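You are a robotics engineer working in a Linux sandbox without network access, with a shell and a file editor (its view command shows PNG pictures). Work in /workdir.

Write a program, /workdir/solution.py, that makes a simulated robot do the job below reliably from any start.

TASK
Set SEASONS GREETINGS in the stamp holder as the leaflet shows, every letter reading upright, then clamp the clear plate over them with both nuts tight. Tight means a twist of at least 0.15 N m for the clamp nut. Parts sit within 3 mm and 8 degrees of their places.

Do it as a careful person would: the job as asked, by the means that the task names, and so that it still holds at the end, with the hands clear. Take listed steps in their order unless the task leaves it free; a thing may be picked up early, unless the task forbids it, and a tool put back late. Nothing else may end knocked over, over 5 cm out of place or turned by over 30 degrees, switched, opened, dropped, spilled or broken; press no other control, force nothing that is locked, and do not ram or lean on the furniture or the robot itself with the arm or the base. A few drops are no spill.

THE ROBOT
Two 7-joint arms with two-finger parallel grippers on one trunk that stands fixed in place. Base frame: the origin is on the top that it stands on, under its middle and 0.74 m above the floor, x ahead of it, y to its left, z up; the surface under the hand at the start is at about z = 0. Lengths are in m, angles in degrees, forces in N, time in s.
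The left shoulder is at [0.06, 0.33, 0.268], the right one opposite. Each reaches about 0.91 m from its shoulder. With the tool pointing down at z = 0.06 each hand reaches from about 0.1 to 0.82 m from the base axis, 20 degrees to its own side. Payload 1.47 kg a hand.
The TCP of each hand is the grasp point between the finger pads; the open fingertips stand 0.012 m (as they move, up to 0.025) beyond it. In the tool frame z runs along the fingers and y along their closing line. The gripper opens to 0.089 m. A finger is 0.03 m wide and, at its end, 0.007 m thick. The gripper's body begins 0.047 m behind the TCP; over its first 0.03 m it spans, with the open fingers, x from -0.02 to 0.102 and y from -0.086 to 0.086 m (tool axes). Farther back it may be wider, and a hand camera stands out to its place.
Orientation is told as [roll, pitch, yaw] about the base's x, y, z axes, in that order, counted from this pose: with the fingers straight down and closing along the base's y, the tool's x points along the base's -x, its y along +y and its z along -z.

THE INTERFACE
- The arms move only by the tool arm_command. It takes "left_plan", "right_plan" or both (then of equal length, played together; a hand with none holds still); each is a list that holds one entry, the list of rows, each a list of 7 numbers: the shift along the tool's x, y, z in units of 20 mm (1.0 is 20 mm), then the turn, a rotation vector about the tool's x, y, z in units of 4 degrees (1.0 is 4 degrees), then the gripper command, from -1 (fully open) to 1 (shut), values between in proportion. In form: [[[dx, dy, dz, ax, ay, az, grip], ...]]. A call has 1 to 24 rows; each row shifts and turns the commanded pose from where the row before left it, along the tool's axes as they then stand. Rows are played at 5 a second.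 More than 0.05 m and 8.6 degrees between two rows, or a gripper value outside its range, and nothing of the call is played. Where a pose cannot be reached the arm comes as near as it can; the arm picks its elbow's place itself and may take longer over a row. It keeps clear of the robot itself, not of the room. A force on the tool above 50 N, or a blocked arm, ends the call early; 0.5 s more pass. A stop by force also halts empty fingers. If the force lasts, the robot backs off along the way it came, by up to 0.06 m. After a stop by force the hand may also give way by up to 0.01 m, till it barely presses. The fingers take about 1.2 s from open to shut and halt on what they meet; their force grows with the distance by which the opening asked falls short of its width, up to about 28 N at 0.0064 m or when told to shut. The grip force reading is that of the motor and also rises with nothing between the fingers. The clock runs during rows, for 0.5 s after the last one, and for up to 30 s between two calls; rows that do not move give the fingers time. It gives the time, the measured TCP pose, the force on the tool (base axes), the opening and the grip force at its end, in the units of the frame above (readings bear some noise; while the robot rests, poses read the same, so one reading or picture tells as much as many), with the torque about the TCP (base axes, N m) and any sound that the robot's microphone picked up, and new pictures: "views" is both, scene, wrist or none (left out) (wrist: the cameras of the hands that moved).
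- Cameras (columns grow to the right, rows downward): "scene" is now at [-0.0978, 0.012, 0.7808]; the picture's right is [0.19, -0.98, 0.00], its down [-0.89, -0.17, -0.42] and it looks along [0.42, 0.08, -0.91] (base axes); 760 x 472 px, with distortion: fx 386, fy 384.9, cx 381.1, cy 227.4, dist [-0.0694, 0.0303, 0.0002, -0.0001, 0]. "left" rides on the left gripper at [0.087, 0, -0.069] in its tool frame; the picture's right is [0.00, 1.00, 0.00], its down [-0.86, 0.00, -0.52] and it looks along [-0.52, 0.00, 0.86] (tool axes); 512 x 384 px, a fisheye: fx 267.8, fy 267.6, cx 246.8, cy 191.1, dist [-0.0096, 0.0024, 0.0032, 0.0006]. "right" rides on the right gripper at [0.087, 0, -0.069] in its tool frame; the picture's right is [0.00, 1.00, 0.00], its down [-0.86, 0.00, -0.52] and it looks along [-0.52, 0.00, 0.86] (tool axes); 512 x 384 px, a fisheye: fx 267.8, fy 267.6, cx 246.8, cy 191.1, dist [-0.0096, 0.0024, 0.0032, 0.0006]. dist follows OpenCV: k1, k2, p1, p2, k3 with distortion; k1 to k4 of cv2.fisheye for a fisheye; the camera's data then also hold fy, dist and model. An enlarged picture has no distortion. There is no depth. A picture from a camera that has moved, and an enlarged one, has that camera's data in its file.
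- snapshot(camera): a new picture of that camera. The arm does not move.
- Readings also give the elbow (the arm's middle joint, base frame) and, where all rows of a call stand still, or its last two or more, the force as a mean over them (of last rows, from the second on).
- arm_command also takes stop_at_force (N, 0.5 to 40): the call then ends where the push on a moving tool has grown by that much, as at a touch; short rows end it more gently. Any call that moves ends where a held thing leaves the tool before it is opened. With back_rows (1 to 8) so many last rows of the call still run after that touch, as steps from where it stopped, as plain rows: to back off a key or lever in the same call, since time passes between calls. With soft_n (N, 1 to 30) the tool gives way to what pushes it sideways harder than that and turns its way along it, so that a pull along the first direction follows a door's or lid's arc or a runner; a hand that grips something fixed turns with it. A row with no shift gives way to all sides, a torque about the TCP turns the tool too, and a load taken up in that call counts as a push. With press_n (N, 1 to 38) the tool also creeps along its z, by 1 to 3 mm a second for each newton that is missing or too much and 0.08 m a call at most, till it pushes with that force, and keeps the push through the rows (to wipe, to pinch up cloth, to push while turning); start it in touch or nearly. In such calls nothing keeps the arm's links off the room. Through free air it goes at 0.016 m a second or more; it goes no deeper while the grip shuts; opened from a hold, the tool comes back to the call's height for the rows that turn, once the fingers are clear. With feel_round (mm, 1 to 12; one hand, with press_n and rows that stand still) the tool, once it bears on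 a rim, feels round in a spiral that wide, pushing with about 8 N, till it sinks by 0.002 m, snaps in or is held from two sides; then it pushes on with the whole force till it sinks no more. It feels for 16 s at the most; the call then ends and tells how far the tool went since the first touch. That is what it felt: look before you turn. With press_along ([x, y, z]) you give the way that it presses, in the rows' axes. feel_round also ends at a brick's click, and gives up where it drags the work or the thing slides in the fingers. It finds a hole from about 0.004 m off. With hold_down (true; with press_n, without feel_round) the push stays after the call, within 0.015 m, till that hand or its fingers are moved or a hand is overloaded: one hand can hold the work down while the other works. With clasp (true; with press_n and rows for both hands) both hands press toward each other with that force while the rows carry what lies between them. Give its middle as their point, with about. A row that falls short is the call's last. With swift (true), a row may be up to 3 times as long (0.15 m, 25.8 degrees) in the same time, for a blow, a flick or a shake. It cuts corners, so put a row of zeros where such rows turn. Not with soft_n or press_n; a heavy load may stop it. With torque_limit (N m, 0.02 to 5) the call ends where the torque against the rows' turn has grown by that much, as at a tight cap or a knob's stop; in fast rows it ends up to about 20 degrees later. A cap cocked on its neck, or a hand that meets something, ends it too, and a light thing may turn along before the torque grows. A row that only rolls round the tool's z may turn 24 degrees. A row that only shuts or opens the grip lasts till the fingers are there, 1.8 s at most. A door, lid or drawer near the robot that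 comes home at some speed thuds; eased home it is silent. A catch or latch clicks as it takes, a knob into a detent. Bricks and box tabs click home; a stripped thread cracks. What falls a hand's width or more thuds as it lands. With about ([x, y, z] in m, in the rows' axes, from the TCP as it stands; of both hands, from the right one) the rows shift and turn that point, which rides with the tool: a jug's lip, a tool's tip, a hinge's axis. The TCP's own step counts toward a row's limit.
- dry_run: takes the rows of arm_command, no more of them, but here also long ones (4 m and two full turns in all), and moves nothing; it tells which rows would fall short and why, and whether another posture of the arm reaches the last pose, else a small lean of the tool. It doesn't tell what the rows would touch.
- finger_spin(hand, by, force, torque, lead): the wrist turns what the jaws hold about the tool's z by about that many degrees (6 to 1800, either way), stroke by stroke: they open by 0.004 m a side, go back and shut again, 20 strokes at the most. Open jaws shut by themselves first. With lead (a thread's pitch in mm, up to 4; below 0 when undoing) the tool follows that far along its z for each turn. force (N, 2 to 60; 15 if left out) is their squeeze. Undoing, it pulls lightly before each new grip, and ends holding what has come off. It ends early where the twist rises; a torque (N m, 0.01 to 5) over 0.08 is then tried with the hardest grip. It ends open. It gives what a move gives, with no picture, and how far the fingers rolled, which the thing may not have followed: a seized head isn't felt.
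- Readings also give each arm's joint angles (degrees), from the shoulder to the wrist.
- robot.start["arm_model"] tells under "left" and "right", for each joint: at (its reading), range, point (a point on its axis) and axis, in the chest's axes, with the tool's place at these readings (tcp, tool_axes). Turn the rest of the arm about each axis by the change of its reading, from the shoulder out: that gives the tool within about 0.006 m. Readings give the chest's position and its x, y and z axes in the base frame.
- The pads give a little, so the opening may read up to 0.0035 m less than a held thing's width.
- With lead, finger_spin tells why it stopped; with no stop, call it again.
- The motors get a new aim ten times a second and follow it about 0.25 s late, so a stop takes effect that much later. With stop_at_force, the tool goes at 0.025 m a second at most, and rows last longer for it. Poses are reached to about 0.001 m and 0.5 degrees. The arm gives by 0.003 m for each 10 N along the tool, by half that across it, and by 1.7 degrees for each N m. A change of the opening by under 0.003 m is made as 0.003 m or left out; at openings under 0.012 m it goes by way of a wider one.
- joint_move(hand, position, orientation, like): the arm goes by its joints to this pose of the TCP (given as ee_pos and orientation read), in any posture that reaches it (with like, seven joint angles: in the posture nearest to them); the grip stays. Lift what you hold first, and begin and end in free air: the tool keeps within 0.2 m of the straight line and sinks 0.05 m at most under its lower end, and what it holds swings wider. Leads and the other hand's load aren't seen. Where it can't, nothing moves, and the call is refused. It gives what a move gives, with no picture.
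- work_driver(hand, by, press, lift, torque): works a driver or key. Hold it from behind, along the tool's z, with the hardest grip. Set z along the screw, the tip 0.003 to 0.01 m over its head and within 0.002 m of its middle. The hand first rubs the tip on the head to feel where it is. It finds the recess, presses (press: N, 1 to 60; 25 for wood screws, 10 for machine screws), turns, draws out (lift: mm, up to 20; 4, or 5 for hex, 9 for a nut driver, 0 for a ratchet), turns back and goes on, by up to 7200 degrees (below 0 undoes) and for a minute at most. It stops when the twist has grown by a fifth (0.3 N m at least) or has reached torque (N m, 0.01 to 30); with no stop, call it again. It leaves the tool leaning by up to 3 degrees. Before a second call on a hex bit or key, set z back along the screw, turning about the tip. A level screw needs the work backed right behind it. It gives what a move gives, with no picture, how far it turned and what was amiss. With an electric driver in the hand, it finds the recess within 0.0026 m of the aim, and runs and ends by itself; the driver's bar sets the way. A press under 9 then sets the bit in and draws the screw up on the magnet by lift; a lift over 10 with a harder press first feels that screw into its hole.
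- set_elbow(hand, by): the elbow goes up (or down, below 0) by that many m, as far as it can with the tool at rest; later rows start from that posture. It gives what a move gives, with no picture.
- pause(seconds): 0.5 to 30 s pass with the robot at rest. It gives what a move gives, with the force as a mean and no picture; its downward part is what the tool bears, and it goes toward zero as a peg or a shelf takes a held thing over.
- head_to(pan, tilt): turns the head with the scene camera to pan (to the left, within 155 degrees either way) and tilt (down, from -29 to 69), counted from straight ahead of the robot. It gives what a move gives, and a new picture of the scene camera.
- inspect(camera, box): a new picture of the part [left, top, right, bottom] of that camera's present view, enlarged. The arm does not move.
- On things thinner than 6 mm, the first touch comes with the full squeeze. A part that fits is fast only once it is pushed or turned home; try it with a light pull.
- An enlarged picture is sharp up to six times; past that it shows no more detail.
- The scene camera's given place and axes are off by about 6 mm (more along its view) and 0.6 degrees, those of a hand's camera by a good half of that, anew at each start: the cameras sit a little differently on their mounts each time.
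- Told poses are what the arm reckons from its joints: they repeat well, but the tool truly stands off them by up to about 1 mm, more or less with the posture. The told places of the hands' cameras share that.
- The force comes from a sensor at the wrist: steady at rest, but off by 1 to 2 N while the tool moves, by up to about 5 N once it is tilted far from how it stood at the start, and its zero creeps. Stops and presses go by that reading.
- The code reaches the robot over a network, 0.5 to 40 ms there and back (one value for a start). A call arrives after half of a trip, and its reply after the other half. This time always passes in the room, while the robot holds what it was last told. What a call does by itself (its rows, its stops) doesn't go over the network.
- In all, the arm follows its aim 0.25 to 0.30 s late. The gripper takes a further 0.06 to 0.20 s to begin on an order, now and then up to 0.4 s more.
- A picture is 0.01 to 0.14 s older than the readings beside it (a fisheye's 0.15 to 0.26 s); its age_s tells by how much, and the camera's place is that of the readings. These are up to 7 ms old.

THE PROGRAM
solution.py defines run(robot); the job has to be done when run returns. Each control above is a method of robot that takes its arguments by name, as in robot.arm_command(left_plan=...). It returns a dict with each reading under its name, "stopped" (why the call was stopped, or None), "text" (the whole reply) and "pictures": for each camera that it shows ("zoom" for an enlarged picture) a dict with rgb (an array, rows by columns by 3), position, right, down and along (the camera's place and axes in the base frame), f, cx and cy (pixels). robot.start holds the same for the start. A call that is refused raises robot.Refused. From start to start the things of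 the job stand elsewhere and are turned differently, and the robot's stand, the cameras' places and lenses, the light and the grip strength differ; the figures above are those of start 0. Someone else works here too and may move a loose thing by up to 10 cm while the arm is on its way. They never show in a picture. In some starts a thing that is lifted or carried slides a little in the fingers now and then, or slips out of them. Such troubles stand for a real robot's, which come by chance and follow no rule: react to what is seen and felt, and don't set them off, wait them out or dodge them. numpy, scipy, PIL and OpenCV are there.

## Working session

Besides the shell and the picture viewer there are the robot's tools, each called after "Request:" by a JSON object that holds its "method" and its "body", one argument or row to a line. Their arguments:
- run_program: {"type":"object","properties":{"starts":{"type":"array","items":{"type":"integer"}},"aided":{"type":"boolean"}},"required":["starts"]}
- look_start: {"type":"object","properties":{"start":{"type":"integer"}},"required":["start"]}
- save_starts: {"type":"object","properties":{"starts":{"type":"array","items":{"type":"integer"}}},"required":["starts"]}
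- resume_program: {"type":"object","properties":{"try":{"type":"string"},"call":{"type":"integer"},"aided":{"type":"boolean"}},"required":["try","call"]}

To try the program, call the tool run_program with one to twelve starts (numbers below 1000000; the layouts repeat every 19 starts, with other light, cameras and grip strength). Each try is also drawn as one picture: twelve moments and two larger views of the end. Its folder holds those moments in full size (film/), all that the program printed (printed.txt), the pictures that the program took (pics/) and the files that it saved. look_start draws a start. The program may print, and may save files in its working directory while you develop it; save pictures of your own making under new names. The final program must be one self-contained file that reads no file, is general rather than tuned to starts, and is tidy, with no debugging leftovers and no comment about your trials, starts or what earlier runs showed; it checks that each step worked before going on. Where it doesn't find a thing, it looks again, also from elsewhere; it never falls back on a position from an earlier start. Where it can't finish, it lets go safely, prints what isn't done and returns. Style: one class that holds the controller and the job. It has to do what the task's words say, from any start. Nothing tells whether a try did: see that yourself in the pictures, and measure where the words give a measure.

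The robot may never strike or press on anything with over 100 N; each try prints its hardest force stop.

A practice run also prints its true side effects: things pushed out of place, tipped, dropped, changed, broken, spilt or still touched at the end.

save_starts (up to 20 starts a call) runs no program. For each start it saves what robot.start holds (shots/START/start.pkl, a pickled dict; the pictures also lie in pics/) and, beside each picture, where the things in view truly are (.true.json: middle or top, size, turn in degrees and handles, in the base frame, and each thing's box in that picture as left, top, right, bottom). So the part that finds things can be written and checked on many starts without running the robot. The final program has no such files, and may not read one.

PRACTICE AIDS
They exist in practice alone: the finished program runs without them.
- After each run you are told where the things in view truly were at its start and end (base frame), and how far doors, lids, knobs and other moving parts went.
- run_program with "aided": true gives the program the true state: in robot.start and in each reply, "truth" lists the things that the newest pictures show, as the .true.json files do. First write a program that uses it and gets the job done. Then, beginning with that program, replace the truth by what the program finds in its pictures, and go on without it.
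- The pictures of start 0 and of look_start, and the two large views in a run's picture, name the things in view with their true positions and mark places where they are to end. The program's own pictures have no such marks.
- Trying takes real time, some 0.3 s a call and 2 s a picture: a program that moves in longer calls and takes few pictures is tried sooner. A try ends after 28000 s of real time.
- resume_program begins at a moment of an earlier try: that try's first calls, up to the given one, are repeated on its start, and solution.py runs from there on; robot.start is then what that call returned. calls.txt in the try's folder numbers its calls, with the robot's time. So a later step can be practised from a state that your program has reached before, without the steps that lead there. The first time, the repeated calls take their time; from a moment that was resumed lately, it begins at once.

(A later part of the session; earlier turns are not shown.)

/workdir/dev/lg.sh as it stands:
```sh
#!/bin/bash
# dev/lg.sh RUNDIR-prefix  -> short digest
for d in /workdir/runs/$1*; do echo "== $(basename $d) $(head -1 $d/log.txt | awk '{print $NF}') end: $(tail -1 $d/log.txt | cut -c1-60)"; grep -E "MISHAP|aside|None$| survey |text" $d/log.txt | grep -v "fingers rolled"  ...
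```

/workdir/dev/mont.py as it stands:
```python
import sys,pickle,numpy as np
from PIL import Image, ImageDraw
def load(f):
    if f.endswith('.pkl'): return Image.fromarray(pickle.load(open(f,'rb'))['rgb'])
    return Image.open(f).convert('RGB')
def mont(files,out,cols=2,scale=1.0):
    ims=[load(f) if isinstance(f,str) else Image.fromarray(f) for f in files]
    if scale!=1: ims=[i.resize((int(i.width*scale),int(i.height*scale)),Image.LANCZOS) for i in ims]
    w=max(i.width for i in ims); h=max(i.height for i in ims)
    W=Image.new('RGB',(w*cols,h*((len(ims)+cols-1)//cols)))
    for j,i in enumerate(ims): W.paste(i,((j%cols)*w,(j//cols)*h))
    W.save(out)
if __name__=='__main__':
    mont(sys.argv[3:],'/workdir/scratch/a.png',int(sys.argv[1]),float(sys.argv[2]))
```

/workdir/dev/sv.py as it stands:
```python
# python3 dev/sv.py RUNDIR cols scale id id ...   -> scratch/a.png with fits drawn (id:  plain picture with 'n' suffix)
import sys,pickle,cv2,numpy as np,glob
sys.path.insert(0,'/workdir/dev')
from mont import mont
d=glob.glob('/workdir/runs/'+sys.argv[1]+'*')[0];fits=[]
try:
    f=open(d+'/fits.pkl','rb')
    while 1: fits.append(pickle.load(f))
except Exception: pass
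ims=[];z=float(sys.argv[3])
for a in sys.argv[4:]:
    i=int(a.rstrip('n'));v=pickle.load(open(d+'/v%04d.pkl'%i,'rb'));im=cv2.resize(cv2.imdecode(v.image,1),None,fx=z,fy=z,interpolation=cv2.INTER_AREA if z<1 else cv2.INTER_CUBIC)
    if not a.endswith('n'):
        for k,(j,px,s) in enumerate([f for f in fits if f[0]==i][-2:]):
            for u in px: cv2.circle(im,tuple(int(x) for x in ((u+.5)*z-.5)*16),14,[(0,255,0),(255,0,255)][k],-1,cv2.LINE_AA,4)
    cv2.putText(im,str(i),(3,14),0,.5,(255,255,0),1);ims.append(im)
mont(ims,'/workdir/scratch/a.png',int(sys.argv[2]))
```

Request:
{"method": "run_program", "body": {
  "starts": [2,7,18,5]
}}

```text
start 2: the program ran to its end; ended at 1039 s after 585 calls; force stops 0; side effects: none; picture: runs/029_start2/film.png
truly, at the start (base frame, m): peg letter s middle [0.453, 0.094, 0.028], turned -58.0 degrees; peg letter e middle [0.264, 0.252, 0.028], turned 59.0 degrees; peg letter a middle [0.302, -0.32, 0.028], turned 105.0 degrees; peg letter s middle [0.523, 0.088, 0.008], turned -67.0 degrees; peg letter o middle [0.258, -0.341, 0.028], turned -153.0 degrees; peg letter n middle [0.425, -0.348, 0.028], turned 89.0 degrees; peg letter s middle [0.5, -0.216, 0.028], turned -68.0 degrees; peg letter g middle [0.463, 0.265, 0.018], turned 107.0 degrees; peg letter r middle [0.483, 0.03, 0.028], turned -120.0 degrees; peg letter e middle [0.385, -0.359, 0.028], turned -18.0 degrees; peg letter e middle [0.376, 0.266, 0.028], turned 52.0 degrees; peg letter t middle [0.307, 0.207, 0.028], turned 77.0 degrees; peg letter i middle [0.474, -0.034, 0.028], turned -125.0 degrees; peg letter n middle [0.508, 0.21, 0.028], turned 45.0 degrees; peg letter g middle [0.348, -0.354, 0.028], turned 140.0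 degrees; peg letter s middle [0.465, -0.18, 0.028], turned 51.0 degrees
truly, at the end (base frame, m): peg letter s middle [0.453, 0.094, 0.028], turned -58.0 degrees; peg letter e middle [0.28, 0.157, 0.028], turned -61.0 degrees; peg letter a middle [0.302, -0.32, 0.028], turned 105.0 degrees; peg letter s middle [0.523, 0.088, 0.008], turned -73.0 degrees; peg letter o middle [0.258, -0.341, 0.028], turned -153.0 degrees; peg letter n middle [0.425, -0.348, 0.028], turned 89.0 degrees; peg letter s middle [0.5, -0.216, 0.028], turned -68.0 degrees; peg letter g middle [0.463, 0.266, 0.018], turned 107.0 degrees; peg letter r middle [0.483, 0.03, 0.028], turned -120.0 degrees; peg letter e middle [0.408, -0.029, 0.046], turned 104.0 degrees; peg letter e middle [0.376, 0.266, 0.028], turned 52.0 degrees; peg letter t middle [0.307, 0.207, 0.028], turned 77.0 degrees; peg letter i middle [0.474, -0.034, 0.028], turned -125.0 degrees; peg letter n middle [0.508, 0.21, 0.028], turned 45.0 degrees; peg letter g middle [0.348, -0.354, 0.028], turned 140.0 degrees; peg letter s middle [0.409, 0.021, 0.038], turned -89.0 degrees
Trouble: the left camera does not show the holder
Trouble: the peg does not go in
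Trouble: no S came into its place
Trouble: no E can be taken
Trouble: the holder can't be made out
Trouble: the right hand was stopped on its way
Trouble: the right hand was stopped on its way
Trouble: the right hand was stopped on its way
Not done: set the E, set the A, set the S, set the O, set the N, set the S, set the G, set the R, set the E, set the E, set the T, set the I, set the N, set the G, set the S, set the plate, set the nut, set the nut, tighten the nuts

start 7: the program ran to its end; ended at 966 s after 777 calls; force stops 0; side effects: none; picture: runs/029_start7/film.png
truly, at the start (base frame, m): peg letter s middle [0.401, 0.129, 0.028], turned -106.0 degrees; peg letter e middle [0.41, 0.306, 0.028], turned -81.0 degrees; peg letter a middle [0.252, -0.256, 0.028], turned -147.0 degrees; peg letter s middle [0.455, 0.221, 0.028], turned -92.0 degrees; peg letter o middle [0.438, -0.291, 0.028], turned 31.0 degrees; peg letter n middle [0.428, -0.223, 0.028], turned 100.0 degrees; peg letter s middle [0.441, 0.013, 0.028], turned 136.0 degrees; peg letter g middle [0.458, 0.309, 0.028], turned -153.0 degrees; peg letter r middle [0.35, 0.187, 0.032], turned -90.0 degrees; peg letter e middle [0.392, -0.294, 0.028], turned 132.0 degrees; peg letter e middle [0.252, 0.23, 0.028], turned 100.0 degrees; peg letter t middle [0.405, 0.235, 0.032], turned -180.0 degrees; peg letter i middle [0.257, -0.194, 0.028], turned 34.0 degrees; peg letter n middle [0.279, 0.329, 0.028], turned -119.0 degrees; peg letter g middle [0.223, -0.303, 0.028], turned -18.0 degrees; peg letter s middle [0.475, -0.022, 0.019], turned 90.0 degrees
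truly, at the end (base frame, m): peg letter s middle [0.401, 0.13, 0.028], turned -106.0 degrees; peg letter e middle [0.41, 0.307, 0.028], turned -81.0 degrees; peg letter a middle [0.252, -0.255, 0.028], turned -147.0 degrees; peg letter s middle [0.455, 0.222, 0.028], turned -92.0 degrees; peg letter o middle [0.438, -0.29, 0.028], turned 31.0 degrees; peg letter n middle [0.428, -0.222, 0.028], turned 100.0 degrees; peg letter s middle [0.36, 0.072, 0.031], turned -90.0 degrees; peg letter g middle [0.458, 0.31, 0.028], turned -153.0 degrees; peg letter r middle [0.35, 0.188, 0.032], turned -90.0 degrees; peg letter e middle [0.392, -0.293, 0.028], turned 132.0 degrees; peg letter e middle [0.252, 0.231, 0.028], turned 100.0 degrees; peg letter t middle [0.405, 0.236, 0.032], turned -180.0 degrees; peg letter i middle [0.257, -0.193, 0.028], turned 34.0 degrees; peg letter n middle [0.279, 0.33, 0.028], turned -119.0 degrees; peg letter g middle [0.223, -0.302, 0.028], turned -18.0 degrees; peg letter s middle [0.476, -0.022, 0.018], turned 90.0 degrees
Trouble: the left camera does not show the holder
Trouble: the peg does not go in
Trouble: the peg does not go in
Trouble: the peg does not go in
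Trouble: the peg does not go in
Trouble: the peg does not go in
Trouble: the peg does not go in
Trouble: no S came into its place
Not done: set the S, set the E, set the A, set the S, set the O, set the N, set the S, set the G, set the R, set the E, set the E, set the T, set the I, set the N, set the G, set the S, set the plate, set the nut, set the nut, tighten the nuts

start 18: the program ran to its end; ended at 2067 s after 1597 calls; force stops 0; side effects: none; picture: runs/029_start18/film.png
truly, at the start (base frame, m): peg letter s middle [0.451, 0.157, 0.028], turned -82.0 degrees; peg letter e middle [0.239, 0.351, 0.028], turned -152.0 degrees; peg letter a middle [0.4, -0.165, 0.032], turned -90.0 degrees; peg letter s middle [0.498, 0.235, 0.028], turned 145.0 degrees; peg letter o middle [0.345, -0.213, 0.032], turned -90.0 degrees; peg letter n middle [0.493, -0.246, 0.028], turned 116.0 degrees; peg letter s middle [0.486, 0.011, 0.028], turned 150.0 degrees; peg letter g middle [0.343, 0.378, 0.028], turned -161.0 degrees; peg letter r middle [0.499, 0.06, 0.028], turned -72.0 degrees; peg letter e middle [0.264, -0.254, 0.028], turned -93.0 degrees; peg letter e middle [0.458, 0.364, 0.028], turned -168.0 degrees; peg letter t middle [0.303, 0.347, 0.028], turned 120.0 degrees; peg letter i middle [0.526, -0.136, 0.016], turned 89.0 degrees; peg letter n middle [0.345, 0.333, 0.032], turned -90.0 degrees; peg letter g middle [0.528, -0.167, 0.008], turned -52.0 degrees; peg letter s middle [0.455, -0.037, 0.028], turned 6.0 degrees
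truly, at the end (base frame, m): peg letter s middle [0.411, 0.06, 0.031], turned -90.0 degrees; peg letter e middle [0.369, 0.101, 0.031], turned -91.0 degrees; peg letter a middle [0.411, 0.081, 0.031], turned -90.0 degrees; peg letter s middle [0.498, 0.235, 0.028], turned 145.0 degrees; peg letter o middle [0.411, 0.04, 0.031], turned -89.0 degrees; peg letter n middle [0.411, 0.02, 0.031], turned 90.0 degrees; peg letter s middle [0.411, 0.0, 0.031], turned -90.0 degrees; peg letter g middle [0.369, 0.14, 0.031], turned -91.0 degrees; peg letter r middle [0.369, 0.121, 0.031], turned -90.0 degrees; peg letter e middle [0.369, 0.08, 0.031], turned -90.0 degrees; peg letter e middle [0.411, 0.1, 0.031], turned -91.0 degrees; peg letter t middle [0.369, 0.061, 0.031], turned -90.0 degrees; peg letter i middle [0.369, 0.041, 0.031], turned 91.0 degrees; peg letter n middle [0.369, 0.02, 0.031], turned -90.0 degrees; peg letter g middle [0.486, 0.015, 0.018], turned -29.0 degrees; peg letter s middle [0.411, 0.12, 0.031], turned -90.0 degrees
Trouble: a peg is not where it was seen
Trouble: a peg is not where it was seen
Trouble: no G came into its place
Trouble: no G came into its place
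Trouble: no G came into its place
Trouble: no G came into its place
Trouble: no G came into its place
Trouble: no G came into its place
Not done: set the G, set the S, set the plate, set the nut, set the nut, tighten the nuts

start 5: the program ran to its end; ended at 400 s after 232 calls; force stops 0; side effects: none; picture: runs/029_start5/film.png
truly, at the start (base frame, m): peg letter s middle [0.444, 0.179, 0.028], turned 127.0 degrees; peg letter e middle [0.251, 0.155, 0.028], turned -63.0 degrees; peg letter a middle [0.503, -0.243, 0.018], turned -144.0 degrees; peg letter s middle [0.4, 0.143, 0.028], turned -3.0 degrees; peg letter o middle [0.265, -0.256, 0.028], turned 122.0 degrees; peg letter n middle [0.354, -0.242, 0.028], turned 128.0 degrees; peg letter s middle [0.42, 0.019, 0.028], turned 93.0 degrees; peg letter g middle [0.323, 0.37, 0.028], turned 50.0 degrees; peg letter r middle [0.458, 0.276, 0.028], turned -105.0 degrees; peg letter e middle [0.253, 0.051, 0.028], turned -25.0 degrees; peg letter e middle [0.244, 0.359, 0.028], turned -107.0 degrees; peg letter t middle [0.458, 0.374, 0.028], turned 40.0 degrees; peg letter i middle [0.295, -0.117, 0.032], turned -90.0 degrees; peg letter n middle [0.414, 0.358, 0.028], turned -19.0 degrees; peg letter g middle [0.199, -0.248, 0.028], turned 94.0 degrees; peg letter s middle [0.451, -0.008, 0.028], turned 72.0 degrees
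truly, at the end (base frame, m): peg letter s middle [0.45, 0.186, 0.028], turned 134.0 degrees; peg letter e middle [0.251, 0.155, 0.028], turned -63.0 degrees; peg letter a middle [0.503, -0.243, 0.018], turned -144.0 degrees; peg letter s middle [0.4, 0.143, 0.028], turned -3.0 degrees; peg letter o middle [0.265, -0.256, 0.028], turned 122.0 degrees; peg letter n middle [0.354, -0.242, 0.028], turned 128.0 degrees; peg letter s middle [0.42, 0.019, 0.028], turned 93.0 degrees; peg letter g middle [0.323, 0.37, 0.028], turned 50.0 degrees; peg letter r middle [0.458, 0.276, 0.028], turned -105.0 degrees; peg letter e middle [0.253, 0.051, 0.028], turned -25.0 degrees; peg letter e middle [0.244, 0.359, 0.028], turned -107.0 degrees; peg letter t middle [0.458, 0.374, 0.028], turned 40.0 degrees; peg letter i middle [0.295, -0.117, 0.032], turned -90.0 degrees; peg letter n middle [0.414, 0.358, 0.028], turned -19.0 degrees; peg letter g middle [0.199, -0.248, 0.028], turned 94.0 degrees; peg letter s middle [0.451, -0.008, 0.028], turned 72.0 degrees
Trouble: the left camera does not show the holder
Trouble: the peg does not go in
Trouble: the peg does not go in
Trouble: the holder can't be made out
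Trouble: the holder can't be made out
Trouble: the peg does not go in
Trouble: the peg does not go in
Trouble: the peg does not go in
Not done: set the S, set the E, set the A, set the S, set the O, set the N, set the S, set the G, set the R, set the E, set the E, set the T, set the I, set the N, set the G, set the S, set the plate, set the nut, set the nut, tighten the nuts
```

```bash
cd /workdir; dev/lg.sh 029 | head -120
```

```text
== 029_start18 13:15:34 end: 2066.7  2781 c1597   glide left err [-0.5 -0.   0.3] [-0.  -
 179.8   278 c86 survey A(399,-165,41) N(345,333,41) R(499,60,37) O(345,-213,41) S(498,235,37) E(239,352,37) S(486,11,37) E(264,-254,37) S(455,-37,37) S(451,157,37) T(303
 501.8   653 c282 plan I ('right', None, [533.0, -136.0, 22.0], 'tilt 1/45', [-6.0, 0.0, 18.5], ('aside', [285.0, 185.0, 37.0], 0))
 526.8   688 c299 plan I ('left', None, [-75.0, 500.0, 26.0], 'tilt 30/60', [-0.0, 0.0, 15.5], ('aside', [285.0, 255.0, 37.0], 0))
 538.7   699 c303 MISHAP in measure a peg is not where it was seen
 545.9   714 c314 survey S(498,235,37) N(345,334,41) I(274,-64,37) nut(289,-197,18) plate(205,20,8) nut(138,183,8) peg(535,-161,9 t88)
 597.7   771 c348 plan G ('left', None, [535.0, -161.0, 9.0], 'tilt 25/23', [6.0, 0.0, 24.0], ('aside', [489.0, -47.0, 18.0], 90))
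 622.6   793 c365 plan G ('left', None, [490.0, -48.0, 18.0], 'tilt 22/68', [6.0, 0.0, 24.0], ('aside', [305.0, 25.0, 37.0], 0))
 629.3   798 c370 plan G ('right', None, [491.0, -47.0, 18.0], 'tilt 1/0', [0.0, -9.5, 20.5], ('aside', [489.0, -37.0, 18.0], 90))
 636.9   806 c375 MISHAP in measure a peg is not where it was seen
 642.0   820 c386 survey S(498,235,37) nut(289,-197,18) plate(205,20,8) nut(138,183,8) peg(473,3,18 t90)
 642.0   821 c386 plan G ('right', None, [473.0, 3.0, 18.0], 'tilt 1/0', [0.0, 0.0, 20.5], ('aside', [483.0, 10.0, 18.0], 90))
 683.7   870 c416 plan G ('left', None, [489.0, 83.0, 18.0], 'tilt 1/0', [0.0, 0.0, 20.5], ('aside', [489.0, 23.0, 18.0], 90))
 756.9   973 c474 plan G ('right', None, [490.0, -17.0, 18.0], 'tilt 2/0', [0.0, 0.0, 20.5], ('aside', [489.0, -7.0, 18.0], 90))
 829.2  1062 c532 plan G ('left', None, [490.0, 24.0, 18.0], 'tilt 2/0', [0.0, 0.0, 20.5], ('aside', [489.0, 33.0, 18.0], 90))
 885.7  1130 c576 plan G ('right', None, [490.0, -17.0, 18.0], 'tilt 2/0', [0.0, 0.0, 20.5], ('aside', [489.0, -7.0, 18.0], 90))
 923.9  1172 c606 MISHAP in fill no G came into its place
 927.7  1185 c617 survey S(498,235,37) nut(289,-197,18) nut(138,183,8) plate(204,20,8) peg(489,3,19 t88)
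 927.7  1186 c617 plan G ('right', None, [489.0, 3.0, 19.0], 'tilt 20/68', [0.0, 0.0, 24.0], ('aside', [275.0, -135.0, 37.0], 0))
 936.5  1193 c620 plan G ('right', None, [490.0, 3.0, 18.0], 'tilt 1/0', [-0.0, -9.5, 20.5], ('aside', [489.0, 13.0, 18.0], 90))
 976.3  1240 c652 plan G ('left', None, [489.0, 23.0, 18.0], 'tilt 0/0', [-0.0, -9.5, 20.5], ('aside', [489.0, 33.0, 18.0], 90))
1015.7  1289 c683 plan G ('right', None, [490.0, 44.0, 19.0], 'tilt 18/68', [0.0, 0.0, 24.0], ('aside', [275.0, -135.0, 37.0], 0))
1023.4  1298 c688 plan G ('left', None, [489.0, 44.0, 18.0], 'tilt 1/0', [-0.0, -9.5, 20.5], ('aside', [489.0, -17.0, 18.0], 90))
1064.4  1356 c718 plan G ('right', None, [489.0, -8.0, 18.0], 'tilt 0/0', [-0.0, -9.5, 20.5], ('aside', [489.0, 3.0, 18.0], 90))
1122.3  1434 c763 plan G ('left', None, [490.0, 23.0, 18.0], 'tilt 0/0', [-0.0, -9.5, 20.5], ('aside', [489.0, 33.0, 18.0], 90))
1194.2  1530 c821 plan G ('right', None, [489.0, -7.0, 18.0], 'tilt 0/0', [-0.0, -9.5, 20.5], ('aside', [489.0, 3.0, 18.0], 90))
1215.7  1557 c837 MISHAP in fill no G came into its place
1219.3  1573 c848 survey S(498,235,37) nut(289,-197,18) plate(205,21,8) nut(138,183,8) peg(490,3,19 t88)
1219.3  1574 c848 plan G ('left', None, [490.0, 3.0, 19.0], 'tilt 20/68', [6.0, -0.0, 24.0], ('aside', [305.0, 25.0, 37.0], 0))
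1230.3  1586 c852 plan G ('right', None, [490.0, 2.0, 18.0], 'tilt 2/0', [-0.0, -9.5, 20.5], ('aside', [489.0, 13.0, 18.0], 90))
1269.5  1639 c882 plan G ('left', None, [489.0, 23.0, 18.0], 'tilt 22/68', [6.0, -0.0, 24.0], ('aside', [305.0, 25.0, 37.0], 0))
1275.9  1647 c886 plan G ('left', None, [490.0, 23.0, 18.0], 'tilt 1/0', [-0.0, -9.5, 20.5], ('aside', [489.0, 33.0, 18.0], 90))
1283.2  1655 c892 plan G ('left', None, [490.0, 22.0, 18.0], 'tilt 23/68', [6.0, -0.0, 24.0], ('aside', [305.0, 25.0, 37.0], 0))
1290.2  1663 c898 plan G ('left', None, [491.0, 23.0, 18.0], 'tilt 1/0', [-0.0, -9.5, 20.5], ('aside', [489.0, 33.0, 18.0], 90))
1297.7  1670 c904 plan G ('left', None, [489.0, 22.0, 18.0], 'tilt 22/68', [6.0, -0.0, 24.0], ('aside', [305.0, 25.0, 37.0], 0))
1304.3  1677 c910 plan G ('left', None, [490.0, 23.0, 18.0], 'tilt 2/0', [-0.0, -9.5, 20.5], ('aside', [489.0, 33.0, 18.0], 90))
1311.5  1684 c916 plan G ('left', None, [489.0, 22.0, 18.0], 'tilt 23/68', [6.0, -0.0, 24.0], ('aside', [305.0, 25.0, 37.0], 0))
1318.1  1691 c922 plan G ('left', None, [490.0, 23.0, 18.0], 'tilt 1/0', [-0.0, -9.5, 20.5], ('aside', [489.0, 33.0, 18.0], 90))
1325.3  1697 c928 plan G ('left', None, [489.0, 22.0, 18.0], 'tilt 23/68', [6.0, -0.0, 24.0], ('aside', [305.0, 25.0, 37.0], 0))
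1331.9  1704 c934 plan G ('left', None, [490.0, 23.0, 18.0], 'tilt 1/0', [-0.0, -9.5, 20.5], ('aside', [489.0, 33.0, 18.0], 90))
1339.0  1712 c940 plan G ('left', None, [490.0, 22.0, 18.0], 'tilt 23/68', [6.0, -0.0, 24.0], ('aside', [305.0, 25.0, 37.0], 0))
1345.7  1719 c946 plan G ('left', None, [491.0, 23.0, 18.0], 'tilt 1/0', [-0.0, -9.5, 20.5], ('aside', [489.0, 33.0, 18.0], 90))
1353.1  1726 c952 plan G ('left', None, [489.0, 22.0, 18.0], 'tilt 22/68', [6.0, -0.0, 24.0], ('aside', [305.0, 25.0, 37.0], 0))
1359.9  1733 c958 plan G ('left', None, [490.0, 23.0, 18.0], 'tilt 1/0', [-0.0, -9.5, 20.5], ('aside', [489.0, 33.0, 18.0], 90))
1367.2  1739 c964 plan G ('left', None, [489.0, 22.0, 18.0], 'tilt 22/68', [6.0, -0.0, 24.0], ('aside', [305.0, 25.0, 37.0], 0))
1373.8  1747 c970 plan G ('left', None, [490.0, 22.0, 18.0], 'tilt 1/0', [-0.0, -9.5, 20.5], ('aside', [489.0, 33.0, 18.0], 90))
1381.0  1755 c976 plan G ('left', None, [490.0, 22.0, 18.0], 'tilt 22/68', [6.0, -0.0, 24.0], ('aside', [305.0, 25.0, 37.0], 0))
1387.6  1762 c982 plan G ('left', None, [490.0, 23.0, 18.0], 'tilt 1/0', [-0.0, -9.5, 20.5], ('aside', [489.0, 33.0, 18.0], 90))
1394.6  1767 c988 plan G ('left', None, [489.0, 22.0, 18.0], 'tilt 23/68', [6.0, -0.0, 24.0], ('aside', [305.0, 25.0, 37.0], 0))
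1401.1  1775 c994 plan G ('left', None, [491.0, 23.0, 18.0], 'tilt 1/0', [-0.0, -9.5, 20.5], ('aside', [489.0, 33.0, 18.0], 90))
1407.9  1782 c1000 plan G ('left', None, [490.0, 22.0, 18.0], 'tilt 23/68', [6.0, -0.0, 24.0], ('aside', [305.0, 25.0, 37.0], 0))
1414.3  1791 c1006 plan G ('left', None, [491.0, 23.0, 18.0], 'tilt 1/0', [-0.0, -9.5, 20.5], ('aside', [489.0, 33.0, 18.0], 90))
1421.2  1800 c1012 plan G ('left', None, [490.0, 22.0, 18.0], 'tilt 22/68', [6.0, -0.0, 24.0], ('aside', [305.0, 25.0, 37.0], 0))
1427.7  1810 c1018 plan G ('left', None, [490.0, 23.0, 18.0], 'tilt 1/0', [-0.0, -9.5, 20.5], ('aside', [489.0, 33.0, 18.0], 90))
1434.7  1819 c1024 plan G ('left', None, [490.0, 22.0, 18.0], 'tilt 23/68', [6.0, -0.0, 24.0], ('aside', [305.0, 25.0, 37.0], 0))
1441.2  1828 c1030 MISHAP in fill no G came into its place
1445.4  1849 c1041 survey S(498,235,37) nut(289,-197,18) nut(138,183,8) plate(205,20,8) peg(489,23,19 t88)
1445.4  1850 c1041 plan G ('left', None, [489.0, 23.0, 19.0], 'tilt 20/68', [6.0, -0.0, 24.0], ('aside', [305.0, 25.0, 37.0], 0))
1454.7  1862 c1044 plan G ('left', None, [491.0, 23.0, 18.0], 'tilt 1/0', [-0.0, -9.5, 20.5], ('aside', [489.0, 33.0, 18.0], 90))
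1462.1  1873 c1050 plan G ('left', None, [489.0, 22.0, 18.0], 'tilt 22/68', [6.0, -0.0, 24.0], ('aside', [305.0, 25.0, 37.0], 0))
1468.7  1885 c1056 plan G ('left', None, [490.0, 23.0, 18.0], 'tilt 1/0', [-0.0, -9.5, 20.5], ('aside', [489.0, 33.0, 18.0], 90))
1475.8  1896 c1062 plan G ('left', None, [489.0, 22.0, 18.0], 'tilt 23/68', [6.0, -0.0, 24.0], ('aside', [305.0, 25.0, 37.0], 0))
1482.2  1906 c1068 plan G ('left', None, [491.0, 23.0, 18.0], 'tilt 1/0', [-0.0, -9.5, 20.5], ('aside', [489.0, 33.0, 18.0], 90))
1489.4  1917 c1074 plan G ('left', None, [490.0, 22.0, 18.0], 'tilt 23/68', [6.0, -0.0, 24.0], ('aside', [305.0, 25.0, 37.0], 0))
1495.8  1927 c1080 plan G ('left', None, [490.0, 23.0, 18.0], 'tilt 1/0', [-0.0, -9.5, 20.5], ('aside', [489.0, 33.0, 18.0], 90))
1502.6  1939 c1086 plan G ('left', None, [489.0, 22.0, 18.0], 'tilt 22/68', [6.0, -0.0, 24.0], ('aside', [305.0, 25.0, 37.0], 0))
1509.2  1950 c1092 plan G ('left', None, [490.0, 23.0, 18.0], 'tilt 1/0', [-0.0, -9.5, 20.5], ('aside', [489.0, 33.0, 18.0], 90))
1516.2  1961 c1098 plan G ('left', None, [490.0, 22.0, 18.0], 'tilt 23/68', [6.0, -0.0, 24.0], ('aside', [305.0, 25.0, 37.0], 0))
1522.5  1972 c1104 plan G ('left', None, [490.0, 23.0, 18.0], 'tilt 1/0', [-0.0, -9.5, 20.5], ('aside', [489.0, 33.0, 18.0], 90))
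1529.5  1984 c1110 plan G ('left', None, [489.0, 23.0, 18.0], 'tilt 22/68', [6.0, -0.0, 24.0], ('aside', [305.0, 25.0, 37.0], 0))
1536.1  1995 c1116 plan G ('left', None, [490.0, 23.0, 18.0], 'tilt 1/0', [-0.0, -9.5, 20.5], ('aside', [489.0, 33.0, 18.0], 90))
1543.2  2007 c1122 plan G ('left', None, [489.0, 22.0, 18.0], 'tilt 22/68', [6.0, -0.0, 24.0], ('aside', [305.0, 25.0, 37.0], 0))
1549.8  2018 c1128 plan G ('left', None, [491.0, 23.0, 18.0], 'tilt 1/0', [-0.0, -9.5, 20.5], ('aside', [489.0, 33.0, 18.0], 90))
1556.7  2028 c1134 plan G ('left', None, [489.0, 22.0, 18.0], 'tilt 22/68', [6.0, -0.0, 24.0], ('aside', [305.0, 25.0, 37.0], 0))
1563.1  2040 c1140 plan G ('left', None, [490.0, 23.0, 18.0], 'tilt 1/0', [-0.0, -9.5, 20.5], ('aside', [489.0, 33.0, 18.0], 90))
1570.1  2050 c1146 plan G ('left', None, [489.0, 22.0, 18.0], 'tilt 23/68', [6.0, -0.0, 24.0], ('aside', [305.0, 25.0, 37.0], 0))
1576.4  2061 c1152 plan G ('left', None, [490.0, 23.0, 18.0], 'tilt 1/0', [-0.0, -9.5, 20.5], ('aside', [489.0, 33.0, 18.0], 90))
1583.7  2072 c1158 plan G ('left', None, [490.0, 22.0, 18.0], 'tilt 22/68', [6.0, -0.0, 24.0], ('aside', [305.0, 25.0, 37.0], 0))
1590.2  2083 c1164 plan G ('left', None, [491.0, 23.0, 18.0], 'tilt 1/0', [-0.0, -9.5, 20.5], ('aside', [489.0, 33.0, 18.0], 90))
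1597.2  2095 c1170 plan G ('left', None, [489.0, 22.0, 18.0], 'tilt 23/68', [6.0, -0.0, 24.0], ('aside', [305.0, 25.0, 37.0], 0))
1603.7  2105 c1176 plan G ('left', None, [490.0, 23.0, 18.0], 'tilt 1/0', [-0.0, -9.5, 20.5], ('aside', [489.0, 33.0, 18.0], 90))
1610.6  2116 c1182 plan G ('left', None, [489.0, 22.0, 18.0], 'tilt 23/68', [6.0, -0.0, 24.0], ('aside', [305.0, 25.0, 37.0], 0))
1617.1  2126 c1188 plan G ('left', None, [491.0, 23.0, 18.0], 'tilt 1/0', [-0.0, -9.5, 20.5], ('aside', [489.0, 33.0, 18.0], 90))
1623.9  2136 c1194 plan G ('left', None, [489.0, 22.0, 18.0], 'tilt 23/68', [6.0, -0.0, 24.0], ('aside', [305.0, 25.0, 37.0], 0))
1630.3  2147 c1200 plan G ('left', None, [490.0, 23.0, 18.0], 'tilt 1/0', [-0.0, -9.5, 20.5], ('aside', [489.0, 33.0, 18.0], 90))
1637.5  2158 c1206 plan G ('left', None, [490.0, 22.0, 18.0], 'tilt 24/68', [6.0, -0.0, 24.0], ('aside', [305.0, 25.0, 37.0], 0))
1644.2  2170 c1212 plan G ('left', None, [491.0, 23.0, 18.0], 'tilt 1/0', [-0.0, -9.5, 20.5], ('aside', [489.0, 33.0, 18.0], 90))
1651.5  2180 c1218 MISHAP in fill no G came into its place
1654.9  2199 c1229 survey S(498,235,37) nut(289,-197,18) plate(205,20,8) nut(138,183,8) peg(489,23,19 t88)
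1654.9  2200 c1229 plan G ('left', None, [489.0, 23.0, 19.0], 'tilt 20/68', [6.0, -0.0, 24.0], ('aside', [305.0, 25.0, 37.0], 0))
1666.2  2216 c1233 plan G ('left', None, [491.0, 23.0, 18.0], 'tilt 2/0', [-0.0, -9.5, 20.5], ('aside', [489.0, 33.0, 18.0], 90))
1673.3  2226 c1239 plan G ('left', None, [489.0, 22.0, 18.0], 'tilt 23/68', [6.0, -0.0, 24.0], ('aside', [305.0, 25.0, 37.0], 0))
1679.8  2236 c1245 plan G ('left', None, [490.0, 22.0, 18.0], 'tilt 1/0', [-0.0, -9.5, 20.5], ('aside', [489.0, 33.0, 18.0], 90))
1686.9  2246 c1251 plan G ('left', None, [490.0, 23.0, 18.0], 'tilt 22/68', [6.0, -0.0, 24.0], ('aside', [305.0, 25.0, 37.0], 0))
1693.6  2257 c1257 plan G ('left', None, [490.0, 23.0, 18.0], 'tilt 1/0', [-0.0, -9.5, 20.5], ('aside', [489.0, 33.0, 18.0], 90))
1700.6  2267 c1263 plan G ('left', None, [489.0, 22.0, 18.0], 'tilt 23/68', [6.0, -0.0, 24.0], ('aside', [305.0, 25.0, 37.0], 0))
1707.2  2277 c1269 plan G ('left', None, [490.0, 23.0, 18.0], 'tilt 1/0', [-0.0, -9.5, 20.5], ('aside', [489.0, 33.0, 18.0], 90))
1714.0  2287 c1275 plan G ('left', None, [489.0, 22.0, 18.0], 'tilt 22/68', [6.0, -0.0, 24.0], ('aside', [305.0, 25.0, 37.0], 0))
1720.5  2297 c1281 plan G ('left', None, [490.0, 23.0, 18.0], 'tilt 1/0', [-0.0, -9.5, 20.5], ('aside', [489.0, 33.0, 18.0], 90))
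1727.5  2306 c1287 plan G ('left', None, [490.0, 22.0, 18.0], 'tilt 23/68', [6.0, -0.0, 24.0], ('aside', [305.0, 25.0, 37.0], 0))
1733.8  2315 c1293 plan G ('left', None, [490.0, 23.0, 18.0], 'tilt 1/0', [-0.0, -9.5, 20.5], ('aside', [489.0, 33.0, 18.0], 90))
1741.2  2325 c1299 plan G ('left', None, [489.0, 23.0, 18.0], 'tilt 22/68', [6.0, -0.0, 24.0], ('aside', [305.0, 25.0, 37.0], 0))
1747.5  2334 c1305 plan G ('left', None, [491.0, 23.0, 18.0], 'tilt 1/0', [-0.0, -9.5, 20.5], ('aside', [489.0, 33.0, 18.0], 90))
1754.5  2344 c1311 plan G ('left', None, [490.0, 22.0, 18.0], 'tilt 24/68', [6.0, -0.0, 24.0], ('aside', [305.0, 25.0, 37.0], 0))
1760.8  2353 c1317 plan G ('left', None, [490.0, 23.0, 18.0], 'tilt 1/0', [-0.0, -9.5, 20.5], ('aside', [489.0, 33.0, 18.0], 90))
1767.5  2362 c1323 plan G ('left', None, [490.0, 22.0, 18.0], 'tilt 22/68', [6.0, -0.0, 24.0], ('aside', [305.0, 25.0, 37.0], 0))
1773.7  2372 c1329 plan G ('left', None, [491.0, 23.0, 18.0], 'tilt 1/0', [-0.0, -9.5, 20.5], ('aside', [489.0, 33.0, 18.0], 90))
1780.5  2382 c1335 plan G ('left', None, [489.0, 22.0, 18.0], 'tilt 23/68', [6.0, -0.0, 24.0], ('aside', [305.0, 25.0, 37.0], 0))
1786.9  2391 c1341 plan G ('left', None, [490.0, 23.0, 18.0], 'tilt 1/0', [-0.0, -9.5, 20.5], ('aside', [489.0, 33.0, 18.0], 90))
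1793.9  2401 c1347 plan G ('left', None, [490.0, 22.0, 18.0], 'tilt 23/68', [6.0, -0.0, 24.0], ('aside', [305.0, 25.0, 37.0], 0))
1800.4  2410 c1353 plan G ('left', None, [491.0, 23.0, 18.0], 'tilt 1/0', [-0.0, -9.5, 20.5], ('aside', [489.0, 33.0, 18.0], 90))
1807.8  2420 c1359 plan G ('left', None, [489.0, 22.0, 18.0], 'tilt 23/68', [6.0, -0.0, 24.0], ('aside', [305.0, 25.0, 37.0], 0))
1814.4  2430 c1365 plan G ('left', None, [490.0, 22.0, 18.0], 'tilt 1/0', [-0.0, -9.5, 20.5], ('aside', [489.0, 33.0, 18.0], 90))
1821.5  2439 c1371 plan G ('left', None, [490.0, 22.0, 18.0], 'tilt 22/68', [6.0, -0.0, 24.0], ('aside', [305.0, 25.0, 37.0], 0))
1828.0  2449 c1377 plan G ('left', None, [491.0, 23.0, 18.0], 'tilt 1/0', [-0.0, -9.5, 20.5], ('aside', [489.0, 33.0, 18.0], 90))
1835.2  2459 c1383 plan G ('left', None, [490.0, 22.0, 18.0], 'tilt 22/68', [6.0, -0.0, 24.0], ('aside', [305.0, 25.0, 37.0], 0))
1841.7  2469 c1389 plan G ('left', None, [491.0, 23.0, 18.0], 'tilt 1/0', [-0.0, -9.5, 20.5], ('aside', [489.0, 33.0, 18.0], 90))
1848.8  2480 c1395 plan G ('left', None, [490.0, 22.0, 18.0], 'tilt 22/68', [6.0, -0.0, 24.0], ('aside', [305.0, 25.0, 37.0], 0))
1855.3  2490 c1401 plan G ('left', None, [490.0, 23.0, 18.0], 'tilt 1/0', [-0.0, -9.5, 20.5], ('aside', [489.0, 33.0, 18.0], 90))
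1862.5  2499 c1407 MISHAP in fill no G came into its place
```

```bash
cd /workdir; for s in 2 5 7; do head -1 runs/029_start$s/log.txt; grep -v "glide.*[0-9] $" runs/029_start$s/log.txt | awk '/MISHAP/{exit} {print}' | grep "locate\|fit" | cut -c1-120; done; head -40 runs/029_start18/log.txt | grep "locate\|calib\|prepared" | cut -c1-160
```

```text
   0.0     0 c0 begin 13:15:33
  15.8    13 c8     locate v8 sup 0.37 [393.95 -36.53  -3.54] [ 0.  -0.   0.1]
  19.7    16 c11     locate v11 sup 0.00 [393.73 -37.86  -3.71] [ 0.  -0.   0.1]
  25.2    20 c14     locate v14 sup 0.91 [387.05 -40.66   0.85] [ 0.  -0.   0.2]
  28.2    23 c17     locate v17 sup 0.96 [387.49 -40.95   1.01] [-0.2  0.1  0.2]
   0.0     0 c0 begin 13:15:32
  13.8    12 c8     locate v8 sup 0.64 [341.1   63.18  -0.94] [-1.  -0.3  0. ]
  17.4    15 c11     locate v11 sup 0.63 [340.98  63.08  -1.78] [-0.5 -0.3  0.1]
  22.9    19 c14     locate v14 sup 0.72 [337.52  58.56  -0.8 ] [ 1.2 -0.2  0.4]
  25.1    21 c17     locate v17 sup 0.36 [337.75  57.56  -3.05] [ 0.2 -0.   0.2]
   0.0     0 c0 begin 13:15:34
  13.5    12 c8     locate v8 sup 0.00 [342.59  10.33  -3.65] [ 0.  -0.   0.1]
  15.5    15 c11     locate v11 sup 0.00 [342.54  11.18  -3.14] [ 0.  -0.   0.1]
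  20.9    19 c14     locate v14 sup 0.91 [337.79  10.77  -0.27] [ 0.3 -0.1  0.2]
  23.2    22 c17     locate v17 sup 0.95 [337.87  10.84  -0.53] [ 0.1 -0.1  0.2]
  13.6    12 c8     locate v8 sup 0.79 [389.56  61.04  -1.21] [ 0.1  0.  -0.2]
  17.3    15 c11     locate v11 sup 0.79 [389.49  61.48  -0.88] [ 0.3  0.1 -0. ]
  22.7    19 c14     locate v14 sup 0.86 [390.58  58.83  -1.39] [-0.  -0.3 -0.1]
  26.4    22 c17     locate v17 sup 0.88 [390.08  59.26  -1.06] [-0.2 -0.2 -0.2]
  26.4    23 c17 calib left [ 0.65  0.73 -1.25] [ 0.3 -0.2 -0.3] jig [389.86  60.13   0.  ] [ 0. -0.  0.]
  36.6    31 c22     locate v22 sup 0.81 [392.8   64.11  -1.69] [ 0.1 -0.4  0.1]
  38.9    33 c25     locate v25 sup 0.78 [392.73  64.31  -0.83] [ 0.3 -0.2  0.2]
  44.4    38 c28     locate v28 sup 0.78 [386.54  56.38  -1.74] [-0.2 -0.1  0. ]
  46.6    40 c31     locate v31 sup 0.86 [386.9   56.73  -0.86] [-0.2  0.  -0. ]
  46.6    40 c31 calib right [ 2.55 -1.15 -2.81] [0.4 0.1 0.2] jig [389.68  60.35  -0.  ] [-0. -0. -0.]
  48.8    45 c34 prepared [-0.55 -2.74 -2.95] [-0.5 -0.1 -0.4] leaflet [151.85   8.48   1.  ] [ 0.  -0.  -1.1]
```

```bash
cd /workdir; python3 dev/sv.py 029_start2 3 0.8 8 11 14; cp scratch/a.png scratch/b1.png; python3 dev/sv.py 029_start5 3 0.8 8 11 17;  cp scratch/a.png scratch/b2.png; python3 dev/sv.py 029_start7 3 0.8 8 11 14; python3 -c "
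import cv2,numpy as np
ims=[cv2.imread('scratch/'+n+'.png') for n in ('b1','b2','a')]
cv2.imwrite('scratch/a.png',np.vstack(ims))"
```

```text
(no output)
```

View /workdir/scratch/a.png

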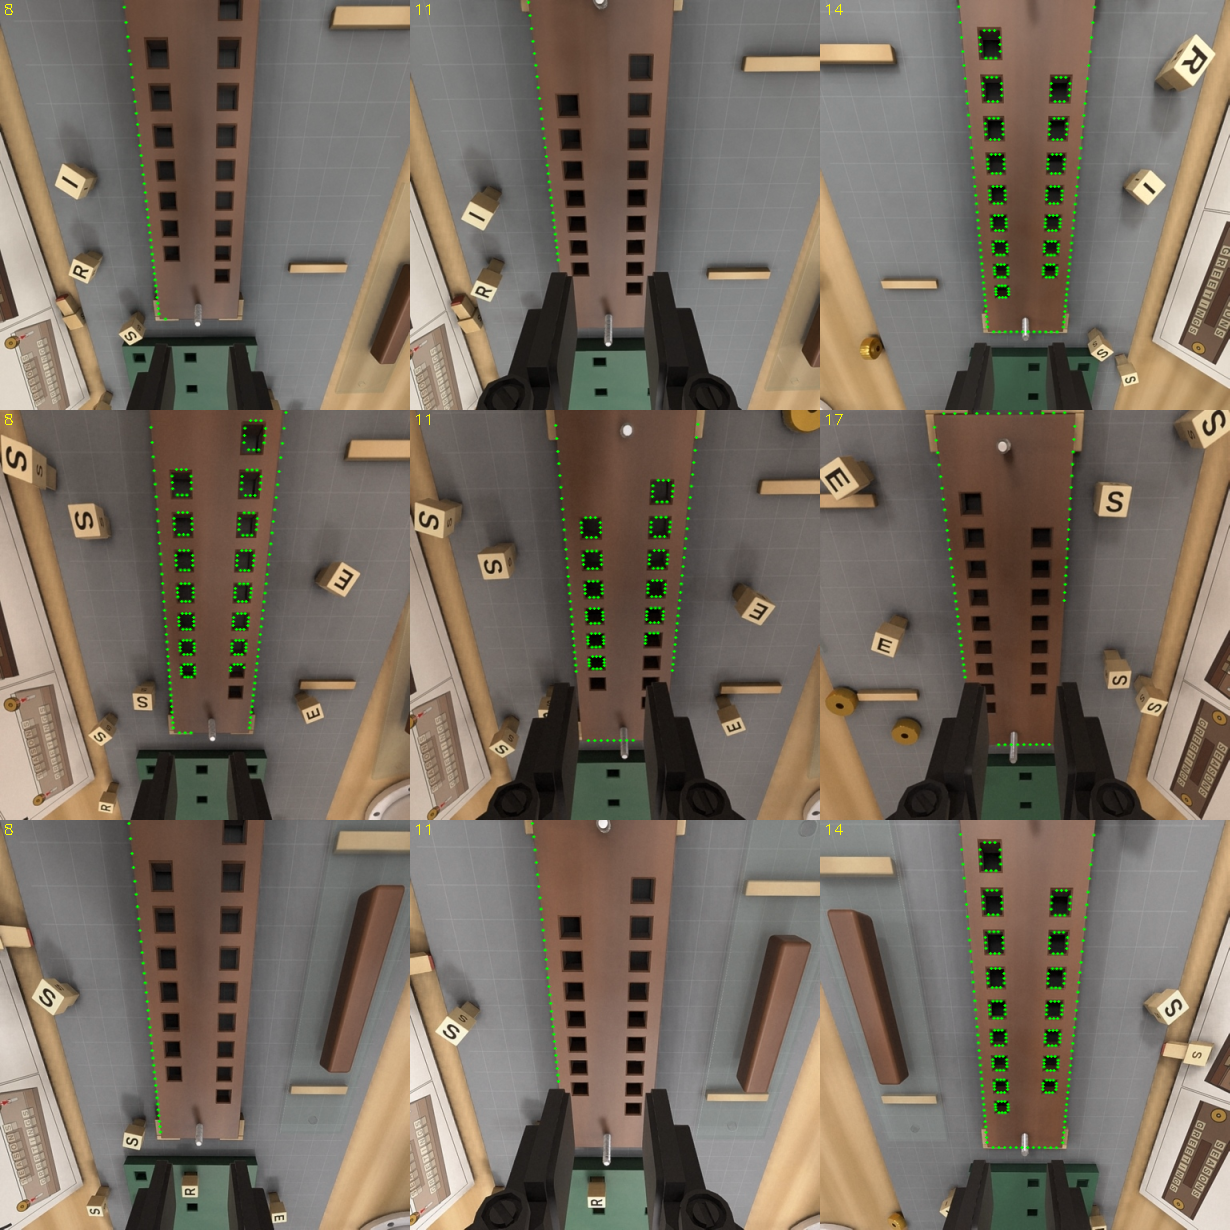

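```bash
cd /workdir; awk '$1>=622 && $1<=637' runs/029_start18/log.txt | cut -c1-170 | head -40; grep -c "does not\|press" runs/029_start18/log.txt; grep "text" runs/029_start18/log.txt | cut -c1-200 | head -8
```

```text
 622.6   791 c364   glide left err [-0.2 -0.4 -0.2] [-0. -0.  0.] z 84.5 F [-0.1, -0.3, 0.1] w 25.9 
 622.6   792 c365     locate v365 sup 0.85 [491.31 -45.82  16.64] [-90.1 -53.6 -92.1]
 622.6   792 c365 measure peg None [490.11 -47.86  18.37] [-90.1 -53.6 -92.1] tilt 90 
 622.6   793 c365 plan G ('left', None, [490.0, -48.0, 18.0], 'tilt 22/68', [6.0, 0.0, 24.0], ('aside', [305.0, 25.0, 37.0], 0))
 628.4   796 c368   travel left [499. -29.  85.] [ 32.  28.   0. 106.  30.  48.  71.]
 629.3   797 c369   glide left err [0.  0.2 0.3] [-0.  -0.3  0. ] z 84.8 F [-0.1, 0.9, -0.2] w 25.9 
 629.3   797 c370     locate v370 sup 0.79 [490.03 -48.99  16.81] [-92.  -53.3 -90.3]
 629.3   797 c370 measure peg None [490.96 -47.28  18.33] [-92.  -53.3 -90.3] tilt 91 
 629.3   798 c370 plan G ('right', None, [491.0, -47.0, 18.0], 'tilt 1/0', [0.0, -9.5, 20.5], ('aside', [489.0, -37.0, 18.0], 90))
 633.8   801 c372   travel left [300. 380. 440.] [-11. -39.  -1. 115.  -0. 104. -11.]
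 635.9   803 c373   travel right [487. -54.  84.] [ 33.  19.   0. 118.  -1.  44.  64.]
 636.9   803 c374   glide right err [ 0.1  0.1 -0. ] [ 0.1  0.  -0.3] z 84.0 F [0.1, 0.3, 0.2] w 44.9 
 636.9   804 c375     locate v375 sup 0.18 [504.68 -40.74   8.87] [-90.3 -57.6 -94.1]
 636.9   806 c375     locate v375 sup 0.27 [510.28 -38.25   7.04] [   3.2 -117.5  -99.3]
 636.9   806 c375 MISHAP in measure a peg is not where it was seen
 636.9   806 c375 RECOVER holds False
0
```

```bash
cd /workdir; awk '$1>=501 && $1<=546' runs/029_start18/log.txt | grep -v "glide.*[0-9] $\|travel\| fit v" | cut -c1-170 | head -30; grep -m1 survey runs/029_start18/log.txt | cut -c150-520
```

```text
 501.8   651 c282     locate v282 sup 0.78 [369.2   60.56  40.  ] [-1.5  0.2 -0.4]
 501.8   651 c282 measure peg T [369.23  60.74  40.04] [-0.  -0.  -0.3] tilt 0 
 501.8   653 c282 plan I ('right', None, [533.0, -136.0, 22.0], 'tilt 1/45', [-6.0, 0.0, 18.5], ('aside', [285.0, 185.0, 37.0], 0))
 508.7   658 c286     locate v286 sup 0.86 [ 534.17 -135.99   21.8 ] [36.5 36.1 83.5]
 508.7   658 c286 measure peg None [ 533.89 -135.98   22.2 ] [36.5 36.1 83.5] tilt 47 
 508.7   660 c286 plan I ('right', None, [534.0, -136.0, 22.0], 'tilt 2/45', [-6.0, 0.0, 20.5], ('aside', [275.0, -65.0, 37.0], 0))
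 521.8   676 c294 held shift [-0.93  0.59 -0.67] [-0.2  1.9  0.3] goal [0. 0. 0.] 
 526.8   683 c299     locate v299 sup 0.74 [276.29 -65.81  36.21] [ 3.6  1.2 32.7]
 526.8   683 c299 measure peg T [272.79 -60.61  37.14] [ -0.   -0.  120.4] tilt 0 
 526.8   688 c299 plan I ('left', None, [-75.0, 500.0, 26.0], 'tilt 30/60', [-0.0, 0.0, 15.5], ('aside', [285.0, 255.0, 37.0], 0))
 538.7   698 c303     locate v303 sup 0.36 [-63.55 508.44  29.18] [31.4 -7.7 15.1]
 538.7   699 c303     locate v303 sup 0.37 [-90.52 528.54  10.81] [  -0.8 -173.5  -33.6]
 538.7   699 c303 MISHAP in measure a peg is not where it was seen
 538.7   699 c303 RECOVER holds False
 545.9   714 c314 survey S(498,235,37) N(345,334,41) I(274,-64,37) nut(289,-197,18) plate(205,20,8) nut(138,183,8) peg(535,-161,9 t88)
 545.9   714 c314 plan I ('left', 'I', [274.0, -64.0, 37.0], 'tilt 0/0', [-6.0, 0.0, 18.5], 'FINAL')
) S(451,157,37) T(303,347,37) E(458,365,37) N(492,-246,37) nut(138,183,8) G(343,379,37) nut(289,-197,18) plate(205,20,8) peg(533,-136,22 t46) peg(-75,500,26 t30)
```

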